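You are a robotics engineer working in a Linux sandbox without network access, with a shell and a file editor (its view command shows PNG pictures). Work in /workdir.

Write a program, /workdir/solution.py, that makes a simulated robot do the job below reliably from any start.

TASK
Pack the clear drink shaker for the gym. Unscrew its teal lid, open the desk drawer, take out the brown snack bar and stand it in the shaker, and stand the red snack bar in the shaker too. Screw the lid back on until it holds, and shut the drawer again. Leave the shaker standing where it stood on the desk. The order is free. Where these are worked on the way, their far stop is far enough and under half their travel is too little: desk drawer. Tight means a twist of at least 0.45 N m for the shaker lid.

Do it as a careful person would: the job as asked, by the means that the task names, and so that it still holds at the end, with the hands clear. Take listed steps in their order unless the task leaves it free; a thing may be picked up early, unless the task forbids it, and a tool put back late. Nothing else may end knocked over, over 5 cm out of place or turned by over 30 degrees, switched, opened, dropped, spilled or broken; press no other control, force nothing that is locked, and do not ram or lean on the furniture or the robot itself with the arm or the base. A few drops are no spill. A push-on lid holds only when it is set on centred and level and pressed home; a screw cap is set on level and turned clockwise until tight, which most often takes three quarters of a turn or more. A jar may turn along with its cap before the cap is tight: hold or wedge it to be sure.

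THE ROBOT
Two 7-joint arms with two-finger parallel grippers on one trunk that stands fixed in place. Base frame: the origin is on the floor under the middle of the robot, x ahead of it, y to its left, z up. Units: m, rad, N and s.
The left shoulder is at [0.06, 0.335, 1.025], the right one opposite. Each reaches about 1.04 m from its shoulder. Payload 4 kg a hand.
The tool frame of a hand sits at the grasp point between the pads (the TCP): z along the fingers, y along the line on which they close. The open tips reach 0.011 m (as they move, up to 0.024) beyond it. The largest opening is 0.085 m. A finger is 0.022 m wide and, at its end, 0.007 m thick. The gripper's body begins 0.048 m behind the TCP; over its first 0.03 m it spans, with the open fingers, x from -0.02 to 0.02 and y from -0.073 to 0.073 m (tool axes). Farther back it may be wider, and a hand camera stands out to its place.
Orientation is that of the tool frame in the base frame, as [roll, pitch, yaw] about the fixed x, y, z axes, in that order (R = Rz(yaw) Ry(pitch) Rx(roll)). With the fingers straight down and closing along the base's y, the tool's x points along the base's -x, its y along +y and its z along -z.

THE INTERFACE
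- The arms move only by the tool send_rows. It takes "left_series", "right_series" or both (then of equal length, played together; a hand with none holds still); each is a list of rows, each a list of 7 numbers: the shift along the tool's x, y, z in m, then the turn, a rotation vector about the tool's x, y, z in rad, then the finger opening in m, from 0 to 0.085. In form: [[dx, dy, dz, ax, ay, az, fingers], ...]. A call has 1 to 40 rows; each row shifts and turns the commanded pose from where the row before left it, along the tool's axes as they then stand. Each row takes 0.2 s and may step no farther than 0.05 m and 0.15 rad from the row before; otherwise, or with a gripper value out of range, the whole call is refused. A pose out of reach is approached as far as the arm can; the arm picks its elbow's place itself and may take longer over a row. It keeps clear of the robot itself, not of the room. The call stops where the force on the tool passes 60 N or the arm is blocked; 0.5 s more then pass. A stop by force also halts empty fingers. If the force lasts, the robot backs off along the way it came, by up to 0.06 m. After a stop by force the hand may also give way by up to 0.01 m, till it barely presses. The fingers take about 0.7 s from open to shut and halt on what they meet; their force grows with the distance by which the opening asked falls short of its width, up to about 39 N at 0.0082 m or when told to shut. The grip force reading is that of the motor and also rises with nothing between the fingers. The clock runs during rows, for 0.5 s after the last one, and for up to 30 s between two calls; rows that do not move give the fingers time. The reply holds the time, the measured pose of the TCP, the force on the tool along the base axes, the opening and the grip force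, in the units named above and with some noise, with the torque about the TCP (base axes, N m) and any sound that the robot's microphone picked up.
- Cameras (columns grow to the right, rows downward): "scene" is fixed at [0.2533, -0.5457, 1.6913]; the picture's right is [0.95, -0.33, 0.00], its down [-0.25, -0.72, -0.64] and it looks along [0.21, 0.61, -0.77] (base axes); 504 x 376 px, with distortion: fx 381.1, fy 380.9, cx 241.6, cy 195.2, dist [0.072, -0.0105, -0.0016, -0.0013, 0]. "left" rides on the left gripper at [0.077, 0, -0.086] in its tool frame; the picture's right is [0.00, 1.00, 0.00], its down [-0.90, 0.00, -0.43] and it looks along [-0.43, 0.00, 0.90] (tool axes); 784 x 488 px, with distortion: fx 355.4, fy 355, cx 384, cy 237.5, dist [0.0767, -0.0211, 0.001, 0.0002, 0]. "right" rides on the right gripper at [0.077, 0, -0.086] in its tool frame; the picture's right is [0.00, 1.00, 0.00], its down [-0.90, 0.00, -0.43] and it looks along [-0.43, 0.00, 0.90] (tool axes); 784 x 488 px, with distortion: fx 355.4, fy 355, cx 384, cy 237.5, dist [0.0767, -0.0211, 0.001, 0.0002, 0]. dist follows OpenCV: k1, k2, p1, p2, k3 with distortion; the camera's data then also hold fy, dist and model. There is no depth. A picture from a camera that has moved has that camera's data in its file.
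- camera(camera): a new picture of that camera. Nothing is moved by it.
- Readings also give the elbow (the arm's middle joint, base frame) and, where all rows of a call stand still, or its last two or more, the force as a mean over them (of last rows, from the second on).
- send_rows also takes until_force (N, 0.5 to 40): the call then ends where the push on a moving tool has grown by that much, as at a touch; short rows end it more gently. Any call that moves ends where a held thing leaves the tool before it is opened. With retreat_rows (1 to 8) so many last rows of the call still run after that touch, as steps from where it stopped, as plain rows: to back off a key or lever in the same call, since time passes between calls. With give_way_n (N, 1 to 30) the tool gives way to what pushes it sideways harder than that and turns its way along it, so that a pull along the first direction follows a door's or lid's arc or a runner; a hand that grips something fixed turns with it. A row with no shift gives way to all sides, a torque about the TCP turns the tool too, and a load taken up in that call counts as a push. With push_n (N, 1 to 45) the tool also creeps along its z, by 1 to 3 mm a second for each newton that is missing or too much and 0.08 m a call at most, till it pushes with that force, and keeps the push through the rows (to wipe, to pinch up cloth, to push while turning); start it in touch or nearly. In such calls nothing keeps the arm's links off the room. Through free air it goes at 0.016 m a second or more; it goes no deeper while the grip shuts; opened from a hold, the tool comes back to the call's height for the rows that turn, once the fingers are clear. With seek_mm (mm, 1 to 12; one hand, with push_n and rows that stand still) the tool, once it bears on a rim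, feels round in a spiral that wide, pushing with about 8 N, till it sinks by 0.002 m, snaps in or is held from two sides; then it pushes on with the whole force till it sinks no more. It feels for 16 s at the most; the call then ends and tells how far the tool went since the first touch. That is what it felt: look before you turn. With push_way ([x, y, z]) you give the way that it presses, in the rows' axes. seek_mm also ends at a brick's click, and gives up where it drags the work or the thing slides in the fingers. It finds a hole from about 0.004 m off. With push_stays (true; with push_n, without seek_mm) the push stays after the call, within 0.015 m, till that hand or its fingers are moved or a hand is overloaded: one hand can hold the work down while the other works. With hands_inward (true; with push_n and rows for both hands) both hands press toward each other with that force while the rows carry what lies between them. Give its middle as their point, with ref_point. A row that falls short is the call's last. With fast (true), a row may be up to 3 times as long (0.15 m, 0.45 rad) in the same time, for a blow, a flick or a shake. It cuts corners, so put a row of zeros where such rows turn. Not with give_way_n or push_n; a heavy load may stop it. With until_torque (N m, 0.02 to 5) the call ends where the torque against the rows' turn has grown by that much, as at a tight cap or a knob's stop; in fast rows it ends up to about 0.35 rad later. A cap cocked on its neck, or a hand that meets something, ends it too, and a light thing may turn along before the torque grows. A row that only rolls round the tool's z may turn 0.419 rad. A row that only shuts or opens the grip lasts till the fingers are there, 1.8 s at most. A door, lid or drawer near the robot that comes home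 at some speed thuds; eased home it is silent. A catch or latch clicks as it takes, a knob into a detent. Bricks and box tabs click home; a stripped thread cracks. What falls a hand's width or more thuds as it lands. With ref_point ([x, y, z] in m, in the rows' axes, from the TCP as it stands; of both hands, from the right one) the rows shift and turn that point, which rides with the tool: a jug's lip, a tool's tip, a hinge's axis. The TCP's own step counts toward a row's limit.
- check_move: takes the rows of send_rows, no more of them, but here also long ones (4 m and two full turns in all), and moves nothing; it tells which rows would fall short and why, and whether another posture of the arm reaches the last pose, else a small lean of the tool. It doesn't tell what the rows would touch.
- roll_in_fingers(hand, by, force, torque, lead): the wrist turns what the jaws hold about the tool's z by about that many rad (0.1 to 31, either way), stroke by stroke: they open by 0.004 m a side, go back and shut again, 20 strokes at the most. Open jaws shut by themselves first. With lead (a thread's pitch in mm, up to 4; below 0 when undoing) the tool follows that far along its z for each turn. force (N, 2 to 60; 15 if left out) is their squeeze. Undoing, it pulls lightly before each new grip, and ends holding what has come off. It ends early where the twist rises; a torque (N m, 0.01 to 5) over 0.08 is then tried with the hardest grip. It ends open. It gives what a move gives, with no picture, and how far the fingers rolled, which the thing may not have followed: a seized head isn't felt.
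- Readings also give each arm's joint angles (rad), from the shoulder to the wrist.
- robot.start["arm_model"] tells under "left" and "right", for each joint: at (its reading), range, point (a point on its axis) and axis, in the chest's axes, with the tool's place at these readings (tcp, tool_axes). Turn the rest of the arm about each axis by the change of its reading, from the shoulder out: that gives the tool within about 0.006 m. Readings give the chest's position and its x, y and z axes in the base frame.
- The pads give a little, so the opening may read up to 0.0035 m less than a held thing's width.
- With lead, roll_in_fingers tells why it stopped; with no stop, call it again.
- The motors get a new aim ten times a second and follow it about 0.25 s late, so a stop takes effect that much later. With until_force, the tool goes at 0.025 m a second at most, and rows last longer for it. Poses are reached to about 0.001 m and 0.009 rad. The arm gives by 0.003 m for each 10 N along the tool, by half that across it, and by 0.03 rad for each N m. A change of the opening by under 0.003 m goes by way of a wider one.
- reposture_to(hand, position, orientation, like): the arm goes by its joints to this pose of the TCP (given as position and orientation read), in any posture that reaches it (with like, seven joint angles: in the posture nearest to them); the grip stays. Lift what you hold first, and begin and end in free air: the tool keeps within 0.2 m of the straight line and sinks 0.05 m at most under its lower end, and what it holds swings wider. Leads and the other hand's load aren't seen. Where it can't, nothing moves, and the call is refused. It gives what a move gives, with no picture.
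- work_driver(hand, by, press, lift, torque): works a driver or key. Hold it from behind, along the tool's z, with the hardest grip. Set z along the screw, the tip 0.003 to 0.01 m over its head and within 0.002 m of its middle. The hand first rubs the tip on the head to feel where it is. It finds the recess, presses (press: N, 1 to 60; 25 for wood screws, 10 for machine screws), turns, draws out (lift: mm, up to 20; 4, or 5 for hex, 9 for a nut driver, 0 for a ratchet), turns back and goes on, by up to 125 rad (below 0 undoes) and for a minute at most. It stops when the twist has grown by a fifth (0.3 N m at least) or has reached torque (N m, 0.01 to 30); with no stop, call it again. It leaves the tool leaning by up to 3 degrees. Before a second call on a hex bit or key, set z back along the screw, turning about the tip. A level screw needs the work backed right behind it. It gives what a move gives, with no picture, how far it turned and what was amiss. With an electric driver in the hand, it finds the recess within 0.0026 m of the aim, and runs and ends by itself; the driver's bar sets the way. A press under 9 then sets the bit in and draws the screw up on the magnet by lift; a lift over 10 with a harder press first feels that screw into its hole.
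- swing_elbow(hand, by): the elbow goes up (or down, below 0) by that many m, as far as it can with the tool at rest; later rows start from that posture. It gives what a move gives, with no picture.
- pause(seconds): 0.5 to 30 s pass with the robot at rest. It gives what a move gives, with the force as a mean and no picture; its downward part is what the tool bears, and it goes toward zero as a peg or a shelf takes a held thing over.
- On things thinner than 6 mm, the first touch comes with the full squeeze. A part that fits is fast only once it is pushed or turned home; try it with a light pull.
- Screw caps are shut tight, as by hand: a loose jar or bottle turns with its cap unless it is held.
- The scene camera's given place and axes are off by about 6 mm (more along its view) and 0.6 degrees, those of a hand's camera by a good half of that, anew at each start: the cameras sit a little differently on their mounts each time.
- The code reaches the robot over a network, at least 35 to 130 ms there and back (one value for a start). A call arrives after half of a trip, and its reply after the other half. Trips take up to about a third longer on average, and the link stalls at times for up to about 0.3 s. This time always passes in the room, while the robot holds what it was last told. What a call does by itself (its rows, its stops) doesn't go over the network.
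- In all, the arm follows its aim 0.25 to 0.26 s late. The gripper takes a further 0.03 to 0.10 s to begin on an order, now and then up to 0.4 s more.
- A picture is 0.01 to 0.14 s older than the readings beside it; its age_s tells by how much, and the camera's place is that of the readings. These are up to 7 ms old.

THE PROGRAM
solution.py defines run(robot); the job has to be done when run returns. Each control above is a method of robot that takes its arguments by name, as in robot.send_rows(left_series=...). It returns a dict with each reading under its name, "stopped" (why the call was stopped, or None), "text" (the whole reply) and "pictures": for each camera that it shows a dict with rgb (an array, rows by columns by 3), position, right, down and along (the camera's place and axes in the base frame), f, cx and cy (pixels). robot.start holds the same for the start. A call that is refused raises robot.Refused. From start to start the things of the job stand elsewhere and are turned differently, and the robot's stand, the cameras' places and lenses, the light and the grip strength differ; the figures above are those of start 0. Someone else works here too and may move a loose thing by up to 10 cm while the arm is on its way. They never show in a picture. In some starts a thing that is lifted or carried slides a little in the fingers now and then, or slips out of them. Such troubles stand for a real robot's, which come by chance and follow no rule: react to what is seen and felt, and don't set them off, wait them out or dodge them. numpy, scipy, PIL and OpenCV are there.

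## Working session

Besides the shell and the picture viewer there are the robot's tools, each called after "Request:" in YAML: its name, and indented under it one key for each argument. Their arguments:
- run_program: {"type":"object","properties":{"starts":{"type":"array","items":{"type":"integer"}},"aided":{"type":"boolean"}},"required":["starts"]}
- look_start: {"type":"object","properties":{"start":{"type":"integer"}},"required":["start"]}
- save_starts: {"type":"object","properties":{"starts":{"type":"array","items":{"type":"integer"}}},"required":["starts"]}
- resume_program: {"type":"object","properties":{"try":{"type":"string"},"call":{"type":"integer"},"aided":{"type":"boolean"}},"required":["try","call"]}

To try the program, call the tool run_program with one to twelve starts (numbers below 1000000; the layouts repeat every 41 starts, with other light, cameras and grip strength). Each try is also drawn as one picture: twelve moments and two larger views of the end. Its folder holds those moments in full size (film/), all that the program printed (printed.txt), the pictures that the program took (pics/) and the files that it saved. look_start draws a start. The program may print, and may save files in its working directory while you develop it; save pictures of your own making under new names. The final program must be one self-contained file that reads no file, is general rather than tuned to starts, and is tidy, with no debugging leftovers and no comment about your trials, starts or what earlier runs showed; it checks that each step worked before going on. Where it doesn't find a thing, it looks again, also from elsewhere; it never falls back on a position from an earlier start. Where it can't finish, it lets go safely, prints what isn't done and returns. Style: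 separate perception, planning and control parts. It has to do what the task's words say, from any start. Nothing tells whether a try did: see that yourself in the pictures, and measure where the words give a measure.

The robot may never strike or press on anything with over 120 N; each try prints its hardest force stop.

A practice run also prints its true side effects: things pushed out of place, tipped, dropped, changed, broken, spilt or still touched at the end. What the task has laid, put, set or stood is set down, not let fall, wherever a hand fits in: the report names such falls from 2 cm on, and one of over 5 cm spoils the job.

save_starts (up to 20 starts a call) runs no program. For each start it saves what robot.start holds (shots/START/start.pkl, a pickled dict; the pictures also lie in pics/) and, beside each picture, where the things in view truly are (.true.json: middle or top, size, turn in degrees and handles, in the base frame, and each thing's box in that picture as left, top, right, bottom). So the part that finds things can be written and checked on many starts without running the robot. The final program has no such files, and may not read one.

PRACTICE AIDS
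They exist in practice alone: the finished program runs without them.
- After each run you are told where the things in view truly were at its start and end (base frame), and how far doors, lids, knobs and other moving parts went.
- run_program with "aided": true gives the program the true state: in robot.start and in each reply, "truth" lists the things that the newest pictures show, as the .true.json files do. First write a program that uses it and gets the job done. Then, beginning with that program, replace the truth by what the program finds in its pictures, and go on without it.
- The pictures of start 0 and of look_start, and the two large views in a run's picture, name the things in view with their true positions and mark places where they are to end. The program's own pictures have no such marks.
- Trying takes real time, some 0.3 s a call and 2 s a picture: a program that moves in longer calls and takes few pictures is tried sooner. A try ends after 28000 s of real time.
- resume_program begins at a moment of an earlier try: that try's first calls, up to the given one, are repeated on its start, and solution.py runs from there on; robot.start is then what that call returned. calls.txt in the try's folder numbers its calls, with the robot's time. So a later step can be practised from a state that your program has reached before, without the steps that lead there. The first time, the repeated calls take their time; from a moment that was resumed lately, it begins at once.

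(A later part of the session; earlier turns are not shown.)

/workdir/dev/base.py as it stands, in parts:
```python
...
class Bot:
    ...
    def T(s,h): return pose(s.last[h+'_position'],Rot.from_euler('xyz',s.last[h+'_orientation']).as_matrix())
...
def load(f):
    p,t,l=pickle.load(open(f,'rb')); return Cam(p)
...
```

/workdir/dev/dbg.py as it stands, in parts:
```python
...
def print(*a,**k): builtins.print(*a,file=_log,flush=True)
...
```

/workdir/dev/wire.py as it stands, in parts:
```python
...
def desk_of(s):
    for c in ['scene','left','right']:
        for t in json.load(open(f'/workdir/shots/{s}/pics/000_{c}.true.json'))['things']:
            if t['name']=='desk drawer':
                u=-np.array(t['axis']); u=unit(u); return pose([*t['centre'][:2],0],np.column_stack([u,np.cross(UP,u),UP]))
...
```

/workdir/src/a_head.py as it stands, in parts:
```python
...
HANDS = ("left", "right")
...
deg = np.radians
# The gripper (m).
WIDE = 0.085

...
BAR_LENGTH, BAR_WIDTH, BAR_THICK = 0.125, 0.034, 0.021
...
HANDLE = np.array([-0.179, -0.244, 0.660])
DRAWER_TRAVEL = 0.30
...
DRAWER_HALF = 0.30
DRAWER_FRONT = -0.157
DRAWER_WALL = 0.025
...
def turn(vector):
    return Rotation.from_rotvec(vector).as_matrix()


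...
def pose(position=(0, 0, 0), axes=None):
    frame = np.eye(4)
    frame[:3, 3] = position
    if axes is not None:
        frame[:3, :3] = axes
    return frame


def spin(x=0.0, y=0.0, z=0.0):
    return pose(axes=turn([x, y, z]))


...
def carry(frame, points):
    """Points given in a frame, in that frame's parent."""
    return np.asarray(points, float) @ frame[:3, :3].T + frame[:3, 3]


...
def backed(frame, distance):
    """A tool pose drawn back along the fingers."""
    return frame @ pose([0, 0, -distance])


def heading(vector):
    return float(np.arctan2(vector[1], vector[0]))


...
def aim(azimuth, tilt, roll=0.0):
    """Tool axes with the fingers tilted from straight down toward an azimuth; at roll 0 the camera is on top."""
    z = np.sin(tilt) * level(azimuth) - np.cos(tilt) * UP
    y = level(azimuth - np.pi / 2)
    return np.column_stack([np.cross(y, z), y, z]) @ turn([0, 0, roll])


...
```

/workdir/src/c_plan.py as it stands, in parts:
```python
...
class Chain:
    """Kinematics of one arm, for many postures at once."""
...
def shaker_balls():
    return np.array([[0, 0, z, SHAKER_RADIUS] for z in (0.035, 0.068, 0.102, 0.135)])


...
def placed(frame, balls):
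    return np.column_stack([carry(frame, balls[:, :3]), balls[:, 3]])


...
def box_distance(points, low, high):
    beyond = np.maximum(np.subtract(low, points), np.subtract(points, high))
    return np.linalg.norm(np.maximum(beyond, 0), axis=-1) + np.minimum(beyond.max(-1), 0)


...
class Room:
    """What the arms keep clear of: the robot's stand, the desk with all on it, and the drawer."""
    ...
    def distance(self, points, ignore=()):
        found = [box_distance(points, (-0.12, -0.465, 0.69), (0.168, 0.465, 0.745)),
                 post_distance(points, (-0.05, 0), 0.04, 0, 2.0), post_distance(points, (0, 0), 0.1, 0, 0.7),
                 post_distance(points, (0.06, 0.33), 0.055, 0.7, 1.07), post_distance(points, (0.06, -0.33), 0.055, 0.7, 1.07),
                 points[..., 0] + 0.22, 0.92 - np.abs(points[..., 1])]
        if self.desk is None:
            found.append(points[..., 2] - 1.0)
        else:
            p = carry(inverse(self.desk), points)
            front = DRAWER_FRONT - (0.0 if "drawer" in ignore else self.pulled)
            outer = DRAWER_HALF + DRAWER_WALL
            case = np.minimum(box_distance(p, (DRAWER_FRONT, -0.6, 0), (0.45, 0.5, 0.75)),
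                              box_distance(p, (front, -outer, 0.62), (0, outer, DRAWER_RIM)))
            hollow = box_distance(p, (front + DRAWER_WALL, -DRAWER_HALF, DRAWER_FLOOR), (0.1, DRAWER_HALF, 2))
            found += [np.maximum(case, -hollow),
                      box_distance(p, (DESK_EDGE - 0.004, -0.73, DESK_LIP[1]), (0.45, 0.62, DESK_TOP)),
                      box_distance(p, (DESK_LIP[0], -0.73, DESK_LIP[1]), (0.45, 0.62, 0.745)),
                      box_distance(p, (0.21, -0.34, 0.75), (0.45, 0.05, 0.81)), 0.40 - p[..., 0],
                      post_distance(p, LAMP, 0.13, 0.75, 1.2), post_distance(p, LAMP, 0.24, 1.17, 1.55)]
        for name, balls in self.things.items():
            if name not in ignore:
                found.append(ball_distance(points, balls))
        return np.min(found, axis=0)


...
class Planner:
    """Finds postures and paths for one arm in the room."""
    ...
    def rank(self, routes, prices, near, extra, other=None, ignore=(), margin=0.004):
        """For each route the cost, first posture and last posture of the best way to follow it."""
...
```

View /workdir/pics/m.png

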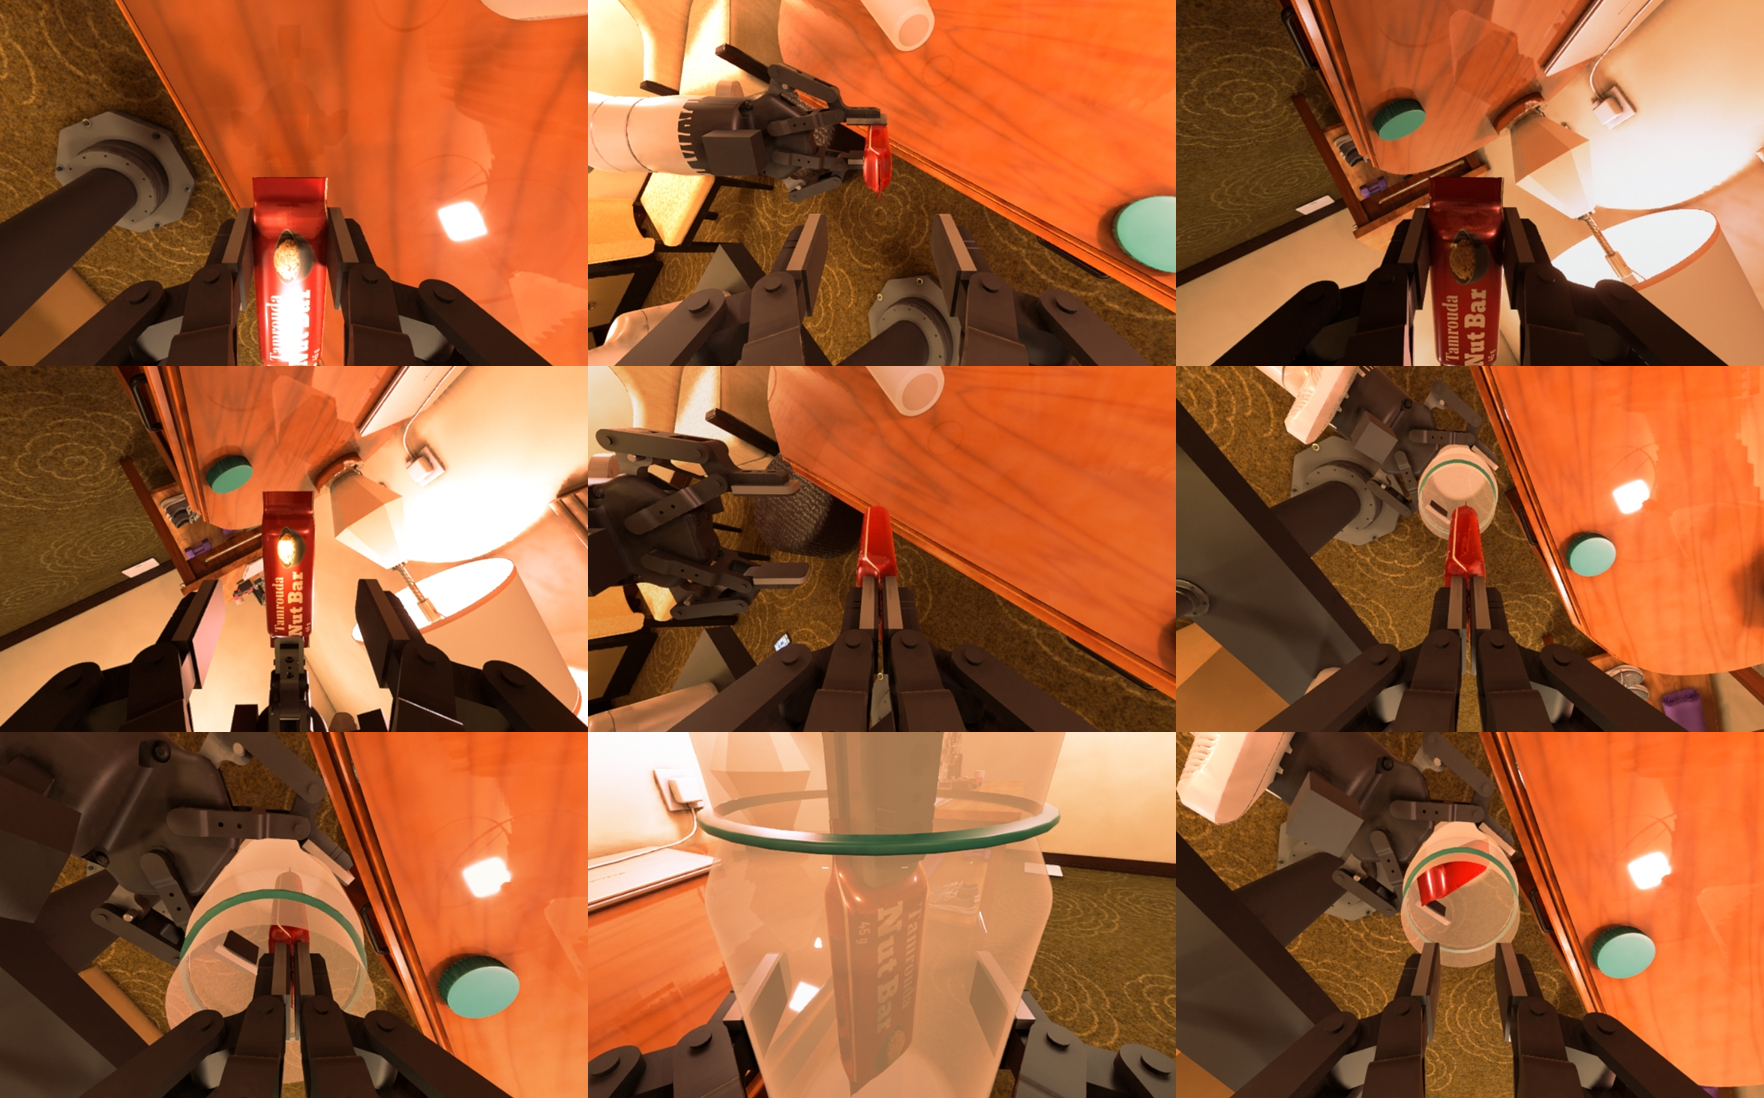

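```bash
cd /workdir/src && cat >> c_plan.py <<'E'

def tip_reach(opening):
    """How far the fingertips stand beyond the TCP."""
    return 0.024 - 0.013 * (opening / WIDE) ** 2.2


def drawer_reach(desk):
    """How far the drawer can come out before its front nears the robot's plate."""
    outer = DRAWER_HALF + DRAWER_WALL
    for pulled in np.arange(0.0, DRAWER_TRAVEL + 0.001, 0.002):
        front = [(DRAWER_FRONT - pulled, y, 0.72) for y in np.linspace(-outer, outer, 80)]
        front += [HANDLE + (-pulled - 0.006, y, 0.04) for y in (-0.055, 0.055)]
        if box_distance(carry(desk, front), *PLATE).min() < 0.008:
            return pulled
    return DRAWER_TRAVEL


def bar_grips(bar, surface, skews=(0,)):
    """Grips across a lying bar: tool pose, the bar's frame with x toward its free end, and a price."""
    grips = []
    for end, tilt, along, roll, skew in itertools.product(
            (0, np.pi), deg([-15, 0, 15, 30, 42, 52, 60, 67]), (-0.012, -0.026, -0.038), (0, np.pi), deg(skews)):
        frame = bar @ spin(z=end)
        axes = aim(heading(frame[:3, 0]) + skew, tilt, roll)
        place = carry(frame, [along, 0, 0]) - 0.014 * axes[:, 2]
        place[2] = surface + 0.003 + tip_reach(BAR_WIDTH) * np.cos(tilt) + 0.011 * abs(np.sin(tilt))
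        price = 0.4 * abs(tilt) + 10 * abs(along + 0.026) + 3 * abs(skew)
        grips.append((pose(place, axes), pose(frame[:3, 3], frame[:3, :3]), price))
    return grips

E
sed -i 's/box_distance(points, (-0.12, -0.465, 0.69), (0.168, 0.465, 0.745))/box_distance(points, *PLATE)/' c_plan.py
sed -i 's/^WIDE = 0.085/WIDE = 0.085\nPLATE = ((-0.12, -0.462, 0.69), (0.165, 0.462, 0.745))/' a_head.py
cat a_head.py c_plan.py d_ctrl.py > ../dev/core.py; cd ../dev; cat > t2.py <<'E'
from core import *
import pickle,json
from wire import desk_of
brown={0:(.149,-.241,-169),1:(.166,-.056,37),3:(-.091,-.149,75),10:(.129,-.188,-126),13:(-.047,-.182,-3),14:(.02,-.029,-49),20:(.068,-.134,90),9:(-.057,-.108,-79)}
for s in range(40):
    st=pickle.load(open(f'../shots/{s}/start.pkl','rb')); T={}
    for c in ['scene','left','right']:
        for t in json.load(open(f'../shots/{s}/pics/000_{c}.true.json'))['things']: T[t['name']]=t
    room=Room(); room.desk=D=desk_of(s); room.pulled=drawer_reach(D); room.things['shaker']=placed(pose([*T['drink shaker']['centre'][:2],.78]),shaker_balls())
    P=[Planner(Chain(st['arm_model'][h],np.array(st['chest position'])),room) for h in HANDS]
    bars=[('red',pose(T['snack bar']['centre'],turn([0,0,deg(T['snack bar']['yaw'])])),.78)]
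    if s in brown: u,v,y=brown[s]; bars.append(('brown',D@pose([u-room.pulled,v,.656],turn([0,0,deg(y)])),.646))
    out=f'{s} {room.pulled:.3f}'
    for n,B,z in bars:
        for sk in [(0,),(20,-20),(35,-35),(50,-50)]:
            g=bar_grips(B,z,sk); c=[p.rank([[backed(G,.05),G] for G,_,_ in g],[x[2] for x in g],np.zeros(7),np.empty((0,4)),None,(),.002)[0].min() for p in P]
            if min(c)<9: break
        out+=f' | {n} sk{sk[0]} {c[0]:.1f} {c[1]:.1f}'
    print(out)
E
time python3 t2.py | paste - -
```

```text
0 0.300 | red sk0 0.5 0.6 | brown sk35 3.7 3.7	1 0.300 | red sk20 2.2 inf | brown sk0 inf 2.4
2 0.300 | red sk20 2.1 inf	3 0.300 | red sk0 0.6 2.2 | brown sk20 2.5 2.7
4 0.300 | red sk0 0.5 1.3	5 0.300 | red sk50 inf inf
6 0.300 | red sk0 inf 0.5	7 0.300 | red sk0 0.9 0.8
8 0.300 | red sk0 1.0 0.7	9 0.300 | red sk0 0.9 1.0 | brown sk0 1.6 1.4
10 0.210 | red sk0 0.6 inf | brown sk50 inf inf	11 0.300 | red sk0 0.9 inf
12 0.300 | red sk20 2.0 1.9	13 0.300 | red sk0 inf 0.6 | brown sk0 0.6 0.5
14 0.300 | red sk0 0.7 1.1 | brown sk0 0.6 1.6	15 0.300 | red sk0 inf 0.8
16 0.300 | red sk0 0.6 inf	17 0.300 | red sk20 3.3 inf
18 0.300 | red sk50 inf inf	19 0.300 | red sk0 inf 3.1
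20 0.236 | red sk0 1.9 inf | brown sk50 inf inf	21 0.300 | red sk0 0.8 inf
22 0.300 | red sk0 2.0 inf	23 0.300 | red sk0 inf 1.8
24 0.300 | red sk0 2.1 inf	25 0.300 | red sk0 inf 0.7
26 0.300 | red sk0 1.0 0.7	27 0.300 | red sk0 3.1 inf
28 0.300 | red sk0 0.6 inf	29 0.300 | red sk0 1.2 0.9
30 0.300 | red sk0 0.8 inf	31 0.300 | red sk0 0.8 0.6
32 0.300 | red sk0 inf 0.7	33 0.300 | red sk0 1.0 1.0
34 0.300 | red sk0 1.0 0.6	35 0.300 | red sk0 0.7 inf
36 0.300 | red sk20 2.6 3.1	37 0.300 | red sk0 0.8 inf
38 0.300 | red sk0 2.8 0.9	39 0.300 | red sk0 inf 0.9
real	0m17.893s
user	0m14.825s
sys	0m2.506s
```

```bash
cd /workdir && ls && ls src dev && cat src/a_head.py
```

```text
dev
pics
runs
shots
solution.py
src
start0
tab.py
dev:
base.py
core.py
dbg.py
e1.py
e2.py
e3.py
e4.py
e5.py
lg
mont.py
t1.py
t2.py
wire.py

src:
a_head.py
c_plan.py
d_ctrl.py
"""Pack two snack bars into a screw-top shaker with a two-armed robot.

Parts: geometry helpers, perception (pictures to places), planning (places to
arm postures and paths), control (paths to robot calls) and the job itself.
"""
import itertools

import cv2
import numpy as np
from scipy.optimize import least_squares
from scipy.spatial.transform import Rotation

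HANDS = ("left", "right")
UP = np.array([0.0, 0.0, 1.0])
deg = np.radians

# The gripper (m).
WIDE = 0.085
PLATE = ((-0.12, -0.462, 0.69), (0.165, 0.462, 0.745))

# The things of the job (m).
SHAKER_RADIUS = 0.041
SHAKER_RIM = 0.168
LID_RADIUS = 0.0378
LID_HEIGHT = 0.020
LID_TOP = 0.171
BAR_LENGTH, BAR_WIDTH, BAR_THICK = 0.125, 0.034, 0.021

# The desk, in its own frame: origin on the floor under the middle of the shut
# drawer, x into the desk, y to the left (m).
DESK_TOP = 0.780
DESK_EDGE = -0.148
DESK_LIP = (-0.174, 0.728)
HANDLE = np.array([-0.179, -0.244, 0.660])
DRAWER_TRAVEL = 0.30
DRAWER_FLOOR = 0.646
DRAWER_RIM = 0.726
DRAWER_HALF = 0.30
DRAWER_FRONT = -0.157
DRAWER_WALL = 0.025
LAMP = np.array([0.25, -0.51])


class Trouble(Exception):
    """A step could not be done."""


# ================================================================ geometry

def unit(v):
    v = np.asarray(v, float)
    return v / np.linalg.norm(v, axis=-1, keepdims=True)


def turn(vector):
    return Rotation.from_rotvec(vector).as_matrix()


def turn_of(matrix):
    return Rotation.from_matrix(matrix).as_rotvec()


def pose(position=(0, 0, 0), axes=None):
    frame = np.eye(4)
    frame[:3, 3] = position
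    if axes is not None:
        frame[:3, :3] = axes
    return frame


def spin(x=0.0, y=0.0, z=0.0):
    return pose(axes=turn([x, y, z]))


def inverse(frame):
    return np.linalg.inv(frame)


def carry(frame, points):
    """Points given in a frame, in that frame's parent."""
    return np.asarray(points, float) @ frame[:3, :3].T + frame[:3, 3]


def shifted(frame, by):
    """The frame moved along the base axes."""
    return pose(frame[:3, 3] + by, frame[:3, :3])


def backed(frame, distance):
    """A tool pose drawn back along the fingers."""
    return frame @ pose([0, 0, -distance])


def heading(vector):
    return float(np.arctan2(vector[1], vector[0]))


def level(angle):
    return np.array([np.cos(angle), np.sin(angle), 0.0])


def wrap(angle, period=2 * np.pi):
    return (angle + period / 2) % period - period / 2


def aim(azimuth, tilt, roll=0.0):
    """Tool axes with the fingers tilted from straight down toward an azimuth; at roll 0 the camera is on top."""
    z = np.sin(tilt) * level(azimuth) - np.cos(tilt) * UP
    y = level(azimuth - np.pi / 2)
    return np.column_stack([np.cross(y, z), y, z]) @ turn([0, 0, roll])


def gap(a, b):
    """Distance and angle between two frames."""
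    return np.linalg.norm(a[:3, 3] - b[:3, 3]), np.linalg.norm(turn_of(a[:3, :3].T @ b[:3, :3]))


def blend(a, b, share):
    """The frames that lie a share of the way from a to b; also for stacks of frames."""
    swing = turn_of(np.swapaxes(a[..., :3, :3], -1, -2) @ b[..., :3, :3])
    out = a + share * (b - a)
    out[..., :3, :3] = a[..., :3, :3] @ turn(share * swing)
    return out


def ring(radius, z=0.0, count=48):
    angle = np.linspace(0, 2 * np.pi, count, endpoint=False)
    return np.column_stack([radius * np.cos(angle), radius * np.sin(angle), np.full(count, z)])
```

```bash
cd /workdir && cat src/c_plan.py
```

```text
# ================================================================ planning

class Chain:
    """Kinematics of one arm, for many postures at once."""

    def __init__(self, model, chest):
        self.limits = np.array(model["range"])
        self.zero = np.array(model["at"])
        self.points = np.array(model["point"]) + chest
        self.axes = unit(model["axis"])
        self.cross = np.array([np.cross(np.eye(3), axis) for axis in self.axes])
        self.tool = pose(np.array(model["tcp"]) + chest, turn(turn_of(np.array(model["tool_axes"]).T)))
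        tool, points, axes = (a[0] for a in self.frames(np.zeros((1, 7))))
        self.signs = np.sign(axes[np.arange(7), [2, 1, 2, 1, 2, 1, 2]])
        self.upright = tool[:3, :3]
        self.shoulder = np.array([*points[0, :2], points[1, 2]])
        self.upper, self.fore, self.hand = np.diff([*points[[1, 3, 5], 2], tool[2, 3]])

    def frames(self, q):
        """Tool frames, joint points and joint axes."""
        n = len(q)
        rot, shift = np.tile(np.eye(3), (n, 1, 1)), np.zeros((n, 3))
        points, axes = np.empty((n, 7, 3)), np.empty((n, 7, 3))
        for i, k in enumerate(self.cross):
            points[:, i] = rot @ self.points[i] + shift
            axes[:, i] = rot @ self.axes[i]
            angle = (q[:, i] - self.zero[i])[:, None, None]
            rot = rot @ (np.eye(3) + np.sin(angle) * k + (1 - np.cos(angle)) * (k @ k))
            shift = points[:, i] - rot @ self.points[i]
        tool = np.tile(np.eye(4), (n, 1, 1))
        tool[:, :3, :3], tool[:, :3, 3] = rot, shift
        return tool @ self.tool, points, axes

    def track(self, goals, q, rounds=3):
        """The nearest postures that reach the goals, and which of them do."""
        for i in range(rounds + 1):
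            tool, points, axes = self.frames(q)
            twist = np.cross(tool[:, :3, :3], goals[:, :3, :3], axis=1).sum(2) / 2
            error = np.hstack([goals[:, :3, 3] - tool[:, :3, 3], 0.3 * twist])
            if i == rounds:
                return q, np.linalg.norm(error, axis=1) < 0.002
            rows = np.concatenate([np.cross(axes, tool[:, None, :3, 3] - points), 0.3 * axes], axis=2)
            normal = np.swapaxes(rows, 1, 2) @ rows + 1e-4 * np.eye(6)
            step = (rows @ np.linalg.solve(normal, error[..., None]))[..., 0]
            step /= np.maximum(1.0, np.abs(step).max(1, keepdims=True) / 0.3)
            q = np.clip(q + step, self.limits[:, 0], self.limits[:, 1])

    def postures(self, goals, swivels=(0.0, 0.5, -0.5, 1.0, -1.0)):
        """Postures with the elbow on the upper side for each goal, and the goal's index for each posture."""
        line = goals[:, :3, 3] - self.hand * goals[:, :3, 2] - self.shoulder
        span = np.linalg.norm(line, axis=1)
        index = np.flatnonzero((span < self.upper + self.fore - 0.004) & (span > 0.25))
        if not len(index):
            return np.empty((0, 7)), index
        swivel = np.tile(swivels, len(index))[:, None]
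        index = np.repeat(index, len(swivels))
        line, span = line[index], span[index, None]
        along = line / span
        side = unit(np.cross(UP, along) + 1e-9)
        out = np.cos(swivel) * np.cross(along, side) + np.sin(swivel) * side
        part = (span ** 2 + self.upper ** 2 - self.fore ** 2) / (2 * span)
        elbow = part * along + np.sqrt(self.upper ** 2 - part ** 2) * out
        a, b = unit(elbow), unit(line - elbow)
        hinge = unit(np.cross(a, b))
        inner = np.stack([np.cross(hinge, a), hinge, a], axis=2)
        outer = np.stack([np.cross(hinge, b), hinge, b], axis=1) @ goals[index, :3, :3] @ self.upright.T
        bend = np.arccos((a * b).sum(1))
        q = np.vstack([np.column_stack([self._zyz(inner, s), bend, self._zyz(outer, t)])
                       for s in (1, -1) for t in (1, -1)]) * self.signs
        index = np.tile(index, 4)
        keep = (self.slack(q) > 0.05).all(1)
        q, reached = self.track(goals[index[keep]], q[keep], 4)
        return q[reached], index[keep][reached]

    @staticmethod
    def _zyz(m, sign):
        return np.column_stack([np.arctan2(sign * m[:, 1, 2], sign * m[:, 0, 2]),
                                sign * np.arccos(np.clip(m[:, 2, 2], -1, 1)),
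                                np.arctan2(sign * m[:, 2, 1], -sign * m[:, 2, 0])])

    def slack(self, q):
        return np.minimum(q - self.limits[:, 0], self.limits[:, 1] - q)

    def strain(self, q):
        """Grows near the joints' ends and near a straight elbow or wrist."""
        near_end = np.clip(1 - self.slack(q) / [0.6, 0.4, 0.6, 0.5, 0.6, 0.4, 0.6], 0, None)
        return 3 * (near_end ** 2).sum(1) + 0.6 * np.clip(1 - np.abs(q[:, 5]) / 0.35, 0, None)


# Balls (x, y, z, radius) that cover the hand, in the tool frame.
HAND_BALLS = np.array([
    [0, 0, -0.075, 0.036], [0, 0.048, -0.065, 0.026], [0, -0.048, -0.065, 0.026], [0, 0, -0.115, 0.042],
    [0, 0, -0.16, 0.046], [0, 0, -0.21, 0.046], [0, 0, -0.26, 0.046], [0, 0, -0.31, 0.055],
    [0.083, 0, -0.102, 0.028], [0.062, 0.022, -0.17, 0.034], [0.062, -0.022, -0.17, 0.034], [-0.05, 0, -0.11, 0.022]])


def finger_balls(opening):
    return np.array([[0, side * (opening / 2 + out), z, radius] for side in (1, -1)
                     for out, z, radius in ((0.003, 0.004, 0.010), (0.012, -0.028, 0.016))])


def shaker_balls():
    return np.array([[0, 0, z, SHAKER_RADIUS] for z in (0.035, 0.068, 0.102, 0.135)])


def lid_balls():
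    return np.column_stack([ring(0.027, 0.0, 6), np.full(6, 0.012)])


def bar_balls():
    return np.array([[x, 0, 0, 0.015] for x in np.linspace(-0.048, 0.048, 5)])


def placed(frame, balls):
    return np.column_stack([carry(frame, balls[:, :3]), balls[:, 3]])


def arm_balls(chain, q, extra):
    """Centres (postures by balls by 3) and radii of the balls that cover an arm with its fingers and load."""
    tool, points, _ = chain.frames(q)
    own = np.vstack([HAND_BALLS, extra])
    centres = [np.einsum("nij,kj->nki", tool[:, :3, :3], own[:, :3]) + tool[:, None, :3, 3]]
    for first, second, shares in ((1, 3, (0.42, 0.56, 0.7, 0.85, 1.0)), (3, 5, (0.2, 0.4, 0.6, 0.8))):
        centres.append(np.stack([points[:, first] + s * (points[:, second] - points[:, first]) for s in shares], 1))
    return np.concatenate(centres, 1), np.concatenate([own[:, 3], np.full(9, 0.052)])


def box_distance(points, low, high):
    beyond = np.maximum(np.subtract(low, points), np.subtract(points, high))
    return np.linalg.norm(np.maximum(beyond, 0), axis=-1) + np.minimum(beyond.max(-1), 0)


def post_distance(points, middle, radius, bottom, top):
    radial = np.linalg.norm(points[..., :2] - middle, axis=-1)
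    return box_distance(np.stack([radial, points[..., 2]], -1), (-9, bottom), (radius, top))


class Room:
    """What the arms keep clear of: the robot's stand, the desk with all on it, and the drawer."""

    def __init__(self):
        self.desk = None
        self.pulled = 0.0
        self.things = {}

    def distance(self, points, ignore=()):
        found = [box_distance(points, *PLATE),
                 post_distance(points, (-0.05, 0), 0.04, 0, 2.0), post_distance(points, (0, 0), 0.1, 0, 0.7),
                 post_distance(points, (0.06, 0.33), 0.055, 0.7, 1.07), post_distance(points, (0.06, -0.33), 0.055, 0.7, 1.07),
                 points[..., 0] + 0.22, 0.92 - np.abs(points[..., 1])]
        if self.desk is None:
            found.append(points[..., 2] - 1.0)
        else:
            p = carry(inverse(self.desk), points)
            front = DRAWER_FRONT - (0.0 if "drawer" in ignore else self.pulled)
            outer = DRAWER_HALF + DRAWER_WALL
            case = np.minimum(box_distance(p, (DRAWER_FRONT, -0.6, 0), (0.45, 0.5, 0.75)),
                              box_distance(p, (front, -outer, 0.62), (0, outer, DRAWER_RIM)))
            hollow = box_distance(p, (front + DRAWER_WALL, -DRAWER_HALF, DRAWER_FLOOR), (0.1, DRAWER_HALF, 2))
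            found += [np.maximum(case, -hollow),
                      box_distance(p, (DESK_EDGE - 0.004, -0.73, DESK_LIP[1]), (0.45, 0.62, DESK_TOP)),
                      box_distance(p, (DESK_LIP[0], -0.73, DESK_LIP[1]), (0.45, 0.62, 0.745)),
                      box_distance(p, (0.21, -0.34, 0.75), (0.45, 0.05, 0.81)), 0.40 - p[..., 0],
                      post_distance(p, LAMP, 0.13, 0.75, 1.2), post_distance(p, LAMP, 0.24, 1.17, 1.55)]
        for name, balls in self.things.items():
            if name not in ignore:
                found.append(ball_distance(points, balls))
        return np.min(found, axis=0)


def ball_distance(points, balls):
    square = (points ** 2).sum(-1)[..., None] + (balls[:, :3] ** 2).sum(-1) - 2 * points @ balls[:, :3].T
    return (np.sqrt(np.maximum(square, 0)) - balls[:, 3]).min(-1)


class Planner:
    """Finds postures and paths for one arm in the room."""

    def __init__(self, chain, room):
        self.chain, self.room = chain, room
        self.random = np.random.default_rng(0)

    def clearance(self, q, extra, other=None, ignore=()):
        centres, radii = arm_balls(self.chain, q, extra)
        distance = self.room.distance(centres, ignore)
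        if other is not None:
            distance = np.minimum(distance, ball_distance(centres, other))
        return (distance - radii).min(1)

    def follow(self, routes, q, extra, other=None, ignore=(), margin=0.004):
        """Cost (infinite where it fails) and end posture of following straight legs through each route's poses."""
        q, worst = q.copy(), np.zeros(len(q))
        alive = np.arange(len(q))
        for leg in range(max(1, routes.shape[1] - 1)):
            a, b = routes[:, leg], routes[:, min(leg + 1, routes.shape[1] - 1)]
            if not len(alive):
                break
            length = np.linalg.norm((b - a)[alive, :3, 3], axis=1).max()
            angle = np.linalg.norm(turn_of(np.swapaxes(a[alive, :3, :3], 1, 2) @ b[alive, :3, :3]), axis=1).max()
            count = int(np.ceil(max(length / 0.035, angle / 0.2)))
            for share in np.linspace(0, 1, count + 1)[min(leg, 1):]:
                if not len(alive):
                    break
                q[alive], reached = self.chain.track(blend(a[alive], b[alive], share), q[alive])
                free = self.clearance(q[alive], extra, other, ignore)
                cost = self.chain.strain(q[alive]) + 1.5 * np.clip(1 - free / 0.04, 0, None) ** 2
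                worst[alive] = np.maximum(worst[alive], cost)
                alive = alive[reached & (free > margin) & (self.chain.slack(q[alive]) > 0.08).all(1)]
        cost = np.full(len(q), np.inf)
        cost[alive] = worst[alive]
        return cost, q

    def rank(self, routes, prices, near, extra, other=None, ignore=(), margin=0.004):
        """For each route the cost, first posture and last posture of the best way to follow it."""
        routes = np.asarray(routes)
        q, index = self.chain.postures(routes[:, 0])
        best = np.full(len(routes), np.inf)
        first, last = np.zeros((len(routes), 7)), np.zeros((len(routes), 7))
        if len(q):
            cost, end = self.follow(routes[index], q, extra, other, ignore, margin)
            _, points, _ = self.chain.frames(q)
            cost += np.asarray(prices)[index] + 0.05 * np.abs(q - near).sum(1) + 1.5 * (1.45 - points[:, 3, 2])
            for k in np.argsort(-cost):
                best[index[k]], first[index[k]], last[index[k]] = cost[k], q[k], end[k]
        return best, first, last

    def transit(self, start, goal, extra, other, ignore=()):
        """Postures to pass through, by joint moves, from start to goal; None where no clear way is found."""
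        ends = np.array([start, goal])
        end_tips = self.chain.frames(ends)[0][:, :3, 3]
        end_room = self.clearance(ends, extra, other, ignore)

        def clear(a, b):
            """Which joint moves keep their distance; near the two ends less distance will do."""
            share = np.linspace(0, 1, 2 + int(np.abs(b - a).max() / 0.07))[1:, None]
            q = (a[:, None] * (1 - share) + b[:, None] * share).reshape(-1, 7)
            tips = self.chain.frames(q)[0][:, :3, 3]
            away = np.linalg.norm(tips[:, None] - end_tips, axis=2)
            wanted = np.minimum(0.04, (end_room - 0.003 + 0.15 * away).min(1))
            good = self.clearance(q, extra, other, ignore) > wanted
            good &= tips[:, 2] > min(end_tips[:, 2].min(), 0.9) - 0.02
            return good.reshape(len(a), -1).all(1)

        def nearest(nodes, q):
            return np.linalg.norm(q[:, None] - nodes, axis=2).argmin(1)

        if clear(ends[:1], ends[1:])[0]:
            return [goal]
        trees = [[[start]], [[goal]]]
        for attempt in range(50):
            grown, far = trees[attempt % 2], trees[1 - attempt % 2]
            nodes, far_nodes = (np.array([way[-1] for way in tree]) for tree in (grown, far))
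            wish = start + self.random.random((40, 1)) * (goal - start)
            wish += (0.35 + 0.02 * attempt) * self.random.standard_normal((40, 7))
            wish = np.clip(wish, self.chain.limits[:, 0] + 0.15, self.chain.limits[:, 1] - 0.15)
            parent = nearest(nodes, wish)
            step = wish - nodes[parent]
            new = nodes[parent] + unit(step) * self.random.uniform(0.2, 0.8, (40, 1))
            good = clear(nodes[parent], new) & (self.chain.slack(new) > 0.1).all(1)
            if not good.any():
                continue
            ways = [grown[p] + [q] for p, q in zip(parent[good], new[good])]
            grown += ways
            partner = nearest(far_nodes, new[good])
            joined = [way + far[p][::-1] for way, p, ok in zip(ways, partner, clear(new[good], far_nodes[partner])) if ok]
            if joined:
                way = np.array(min(joined, key=lambda w: np.linalg.norm(np.diff(w, axis=0), axis=1).sum()))
                way, kept = way[::-1] if attempt % 2 else way, []
                while len(way) > 1:
                    direct = clear(np.tile(way[0], (len(way) - 1, 1)), way[1:])
                    way = way[1 + np.flatnonzero(direct).max(initial=0):]
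                    kept.append(way[0])
                return kept
        return None


def tip_reach(opening):
    """How far the fingertips stand beyond the TCP."""
    return 0.024 - 0.013 * (opening / WIDE) ** 2.2


def drawer_reach(desk):
    """How far the drawer can come out before its front nears the robot's plate."""
    outer = DRAWER_HALF + DRAWER_WALL
    for pulled in np.arange(0.0, DRAWER_TRAVEL + 0.001, 0.002):
        front = [(DRAWER_FRONT - pulled, y, 0.72) for y in np.linspace(-outer, outer, 80)]
        front += [HANDLE + (-pulled - 0.006, y, 0.04) for y in (-0.055, 0.055)]
        if box_distance(carry(desk, front), *PLATE).min() < 0.008:
            return pulled
    return DRAWER_TRAVEL


def bar_grips(bar, surface, skews=(0,)):
    """Grips across a lying bar: tool pose, the bar's frame with x toward its free end, and a price."""
    grips = []
    for end, tilt, along, roll, skew in itertools.product(
            (0, np.pi), deg([-15, 0, 15, 30, 42, 52, 60, 67]), (-0.012, -0.026, -0.038), (0, np.pi), deg(skews)):
        frame = bar @ spin(z=end)
        axes = aim(heading(frame[:3, 0]) + skew, tilt, roll)
        place = carry(frame, [along, 0, 0]) - 0.014 * axes[:, 2]
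        place[2] = surface + 0.003 + tip_reach(BAR_WIDTH) * np.cos(tilt) + 0.011 * abs(np.sin(tilt))
        price = 0.4 * abs(tilt) + 10 * abs(along + 0.026) + 3 * abs(skew)
        grips.append((pose(place, axes), pose(frame[:3, 3], frame[:3, :3]), price))
    return grips
```

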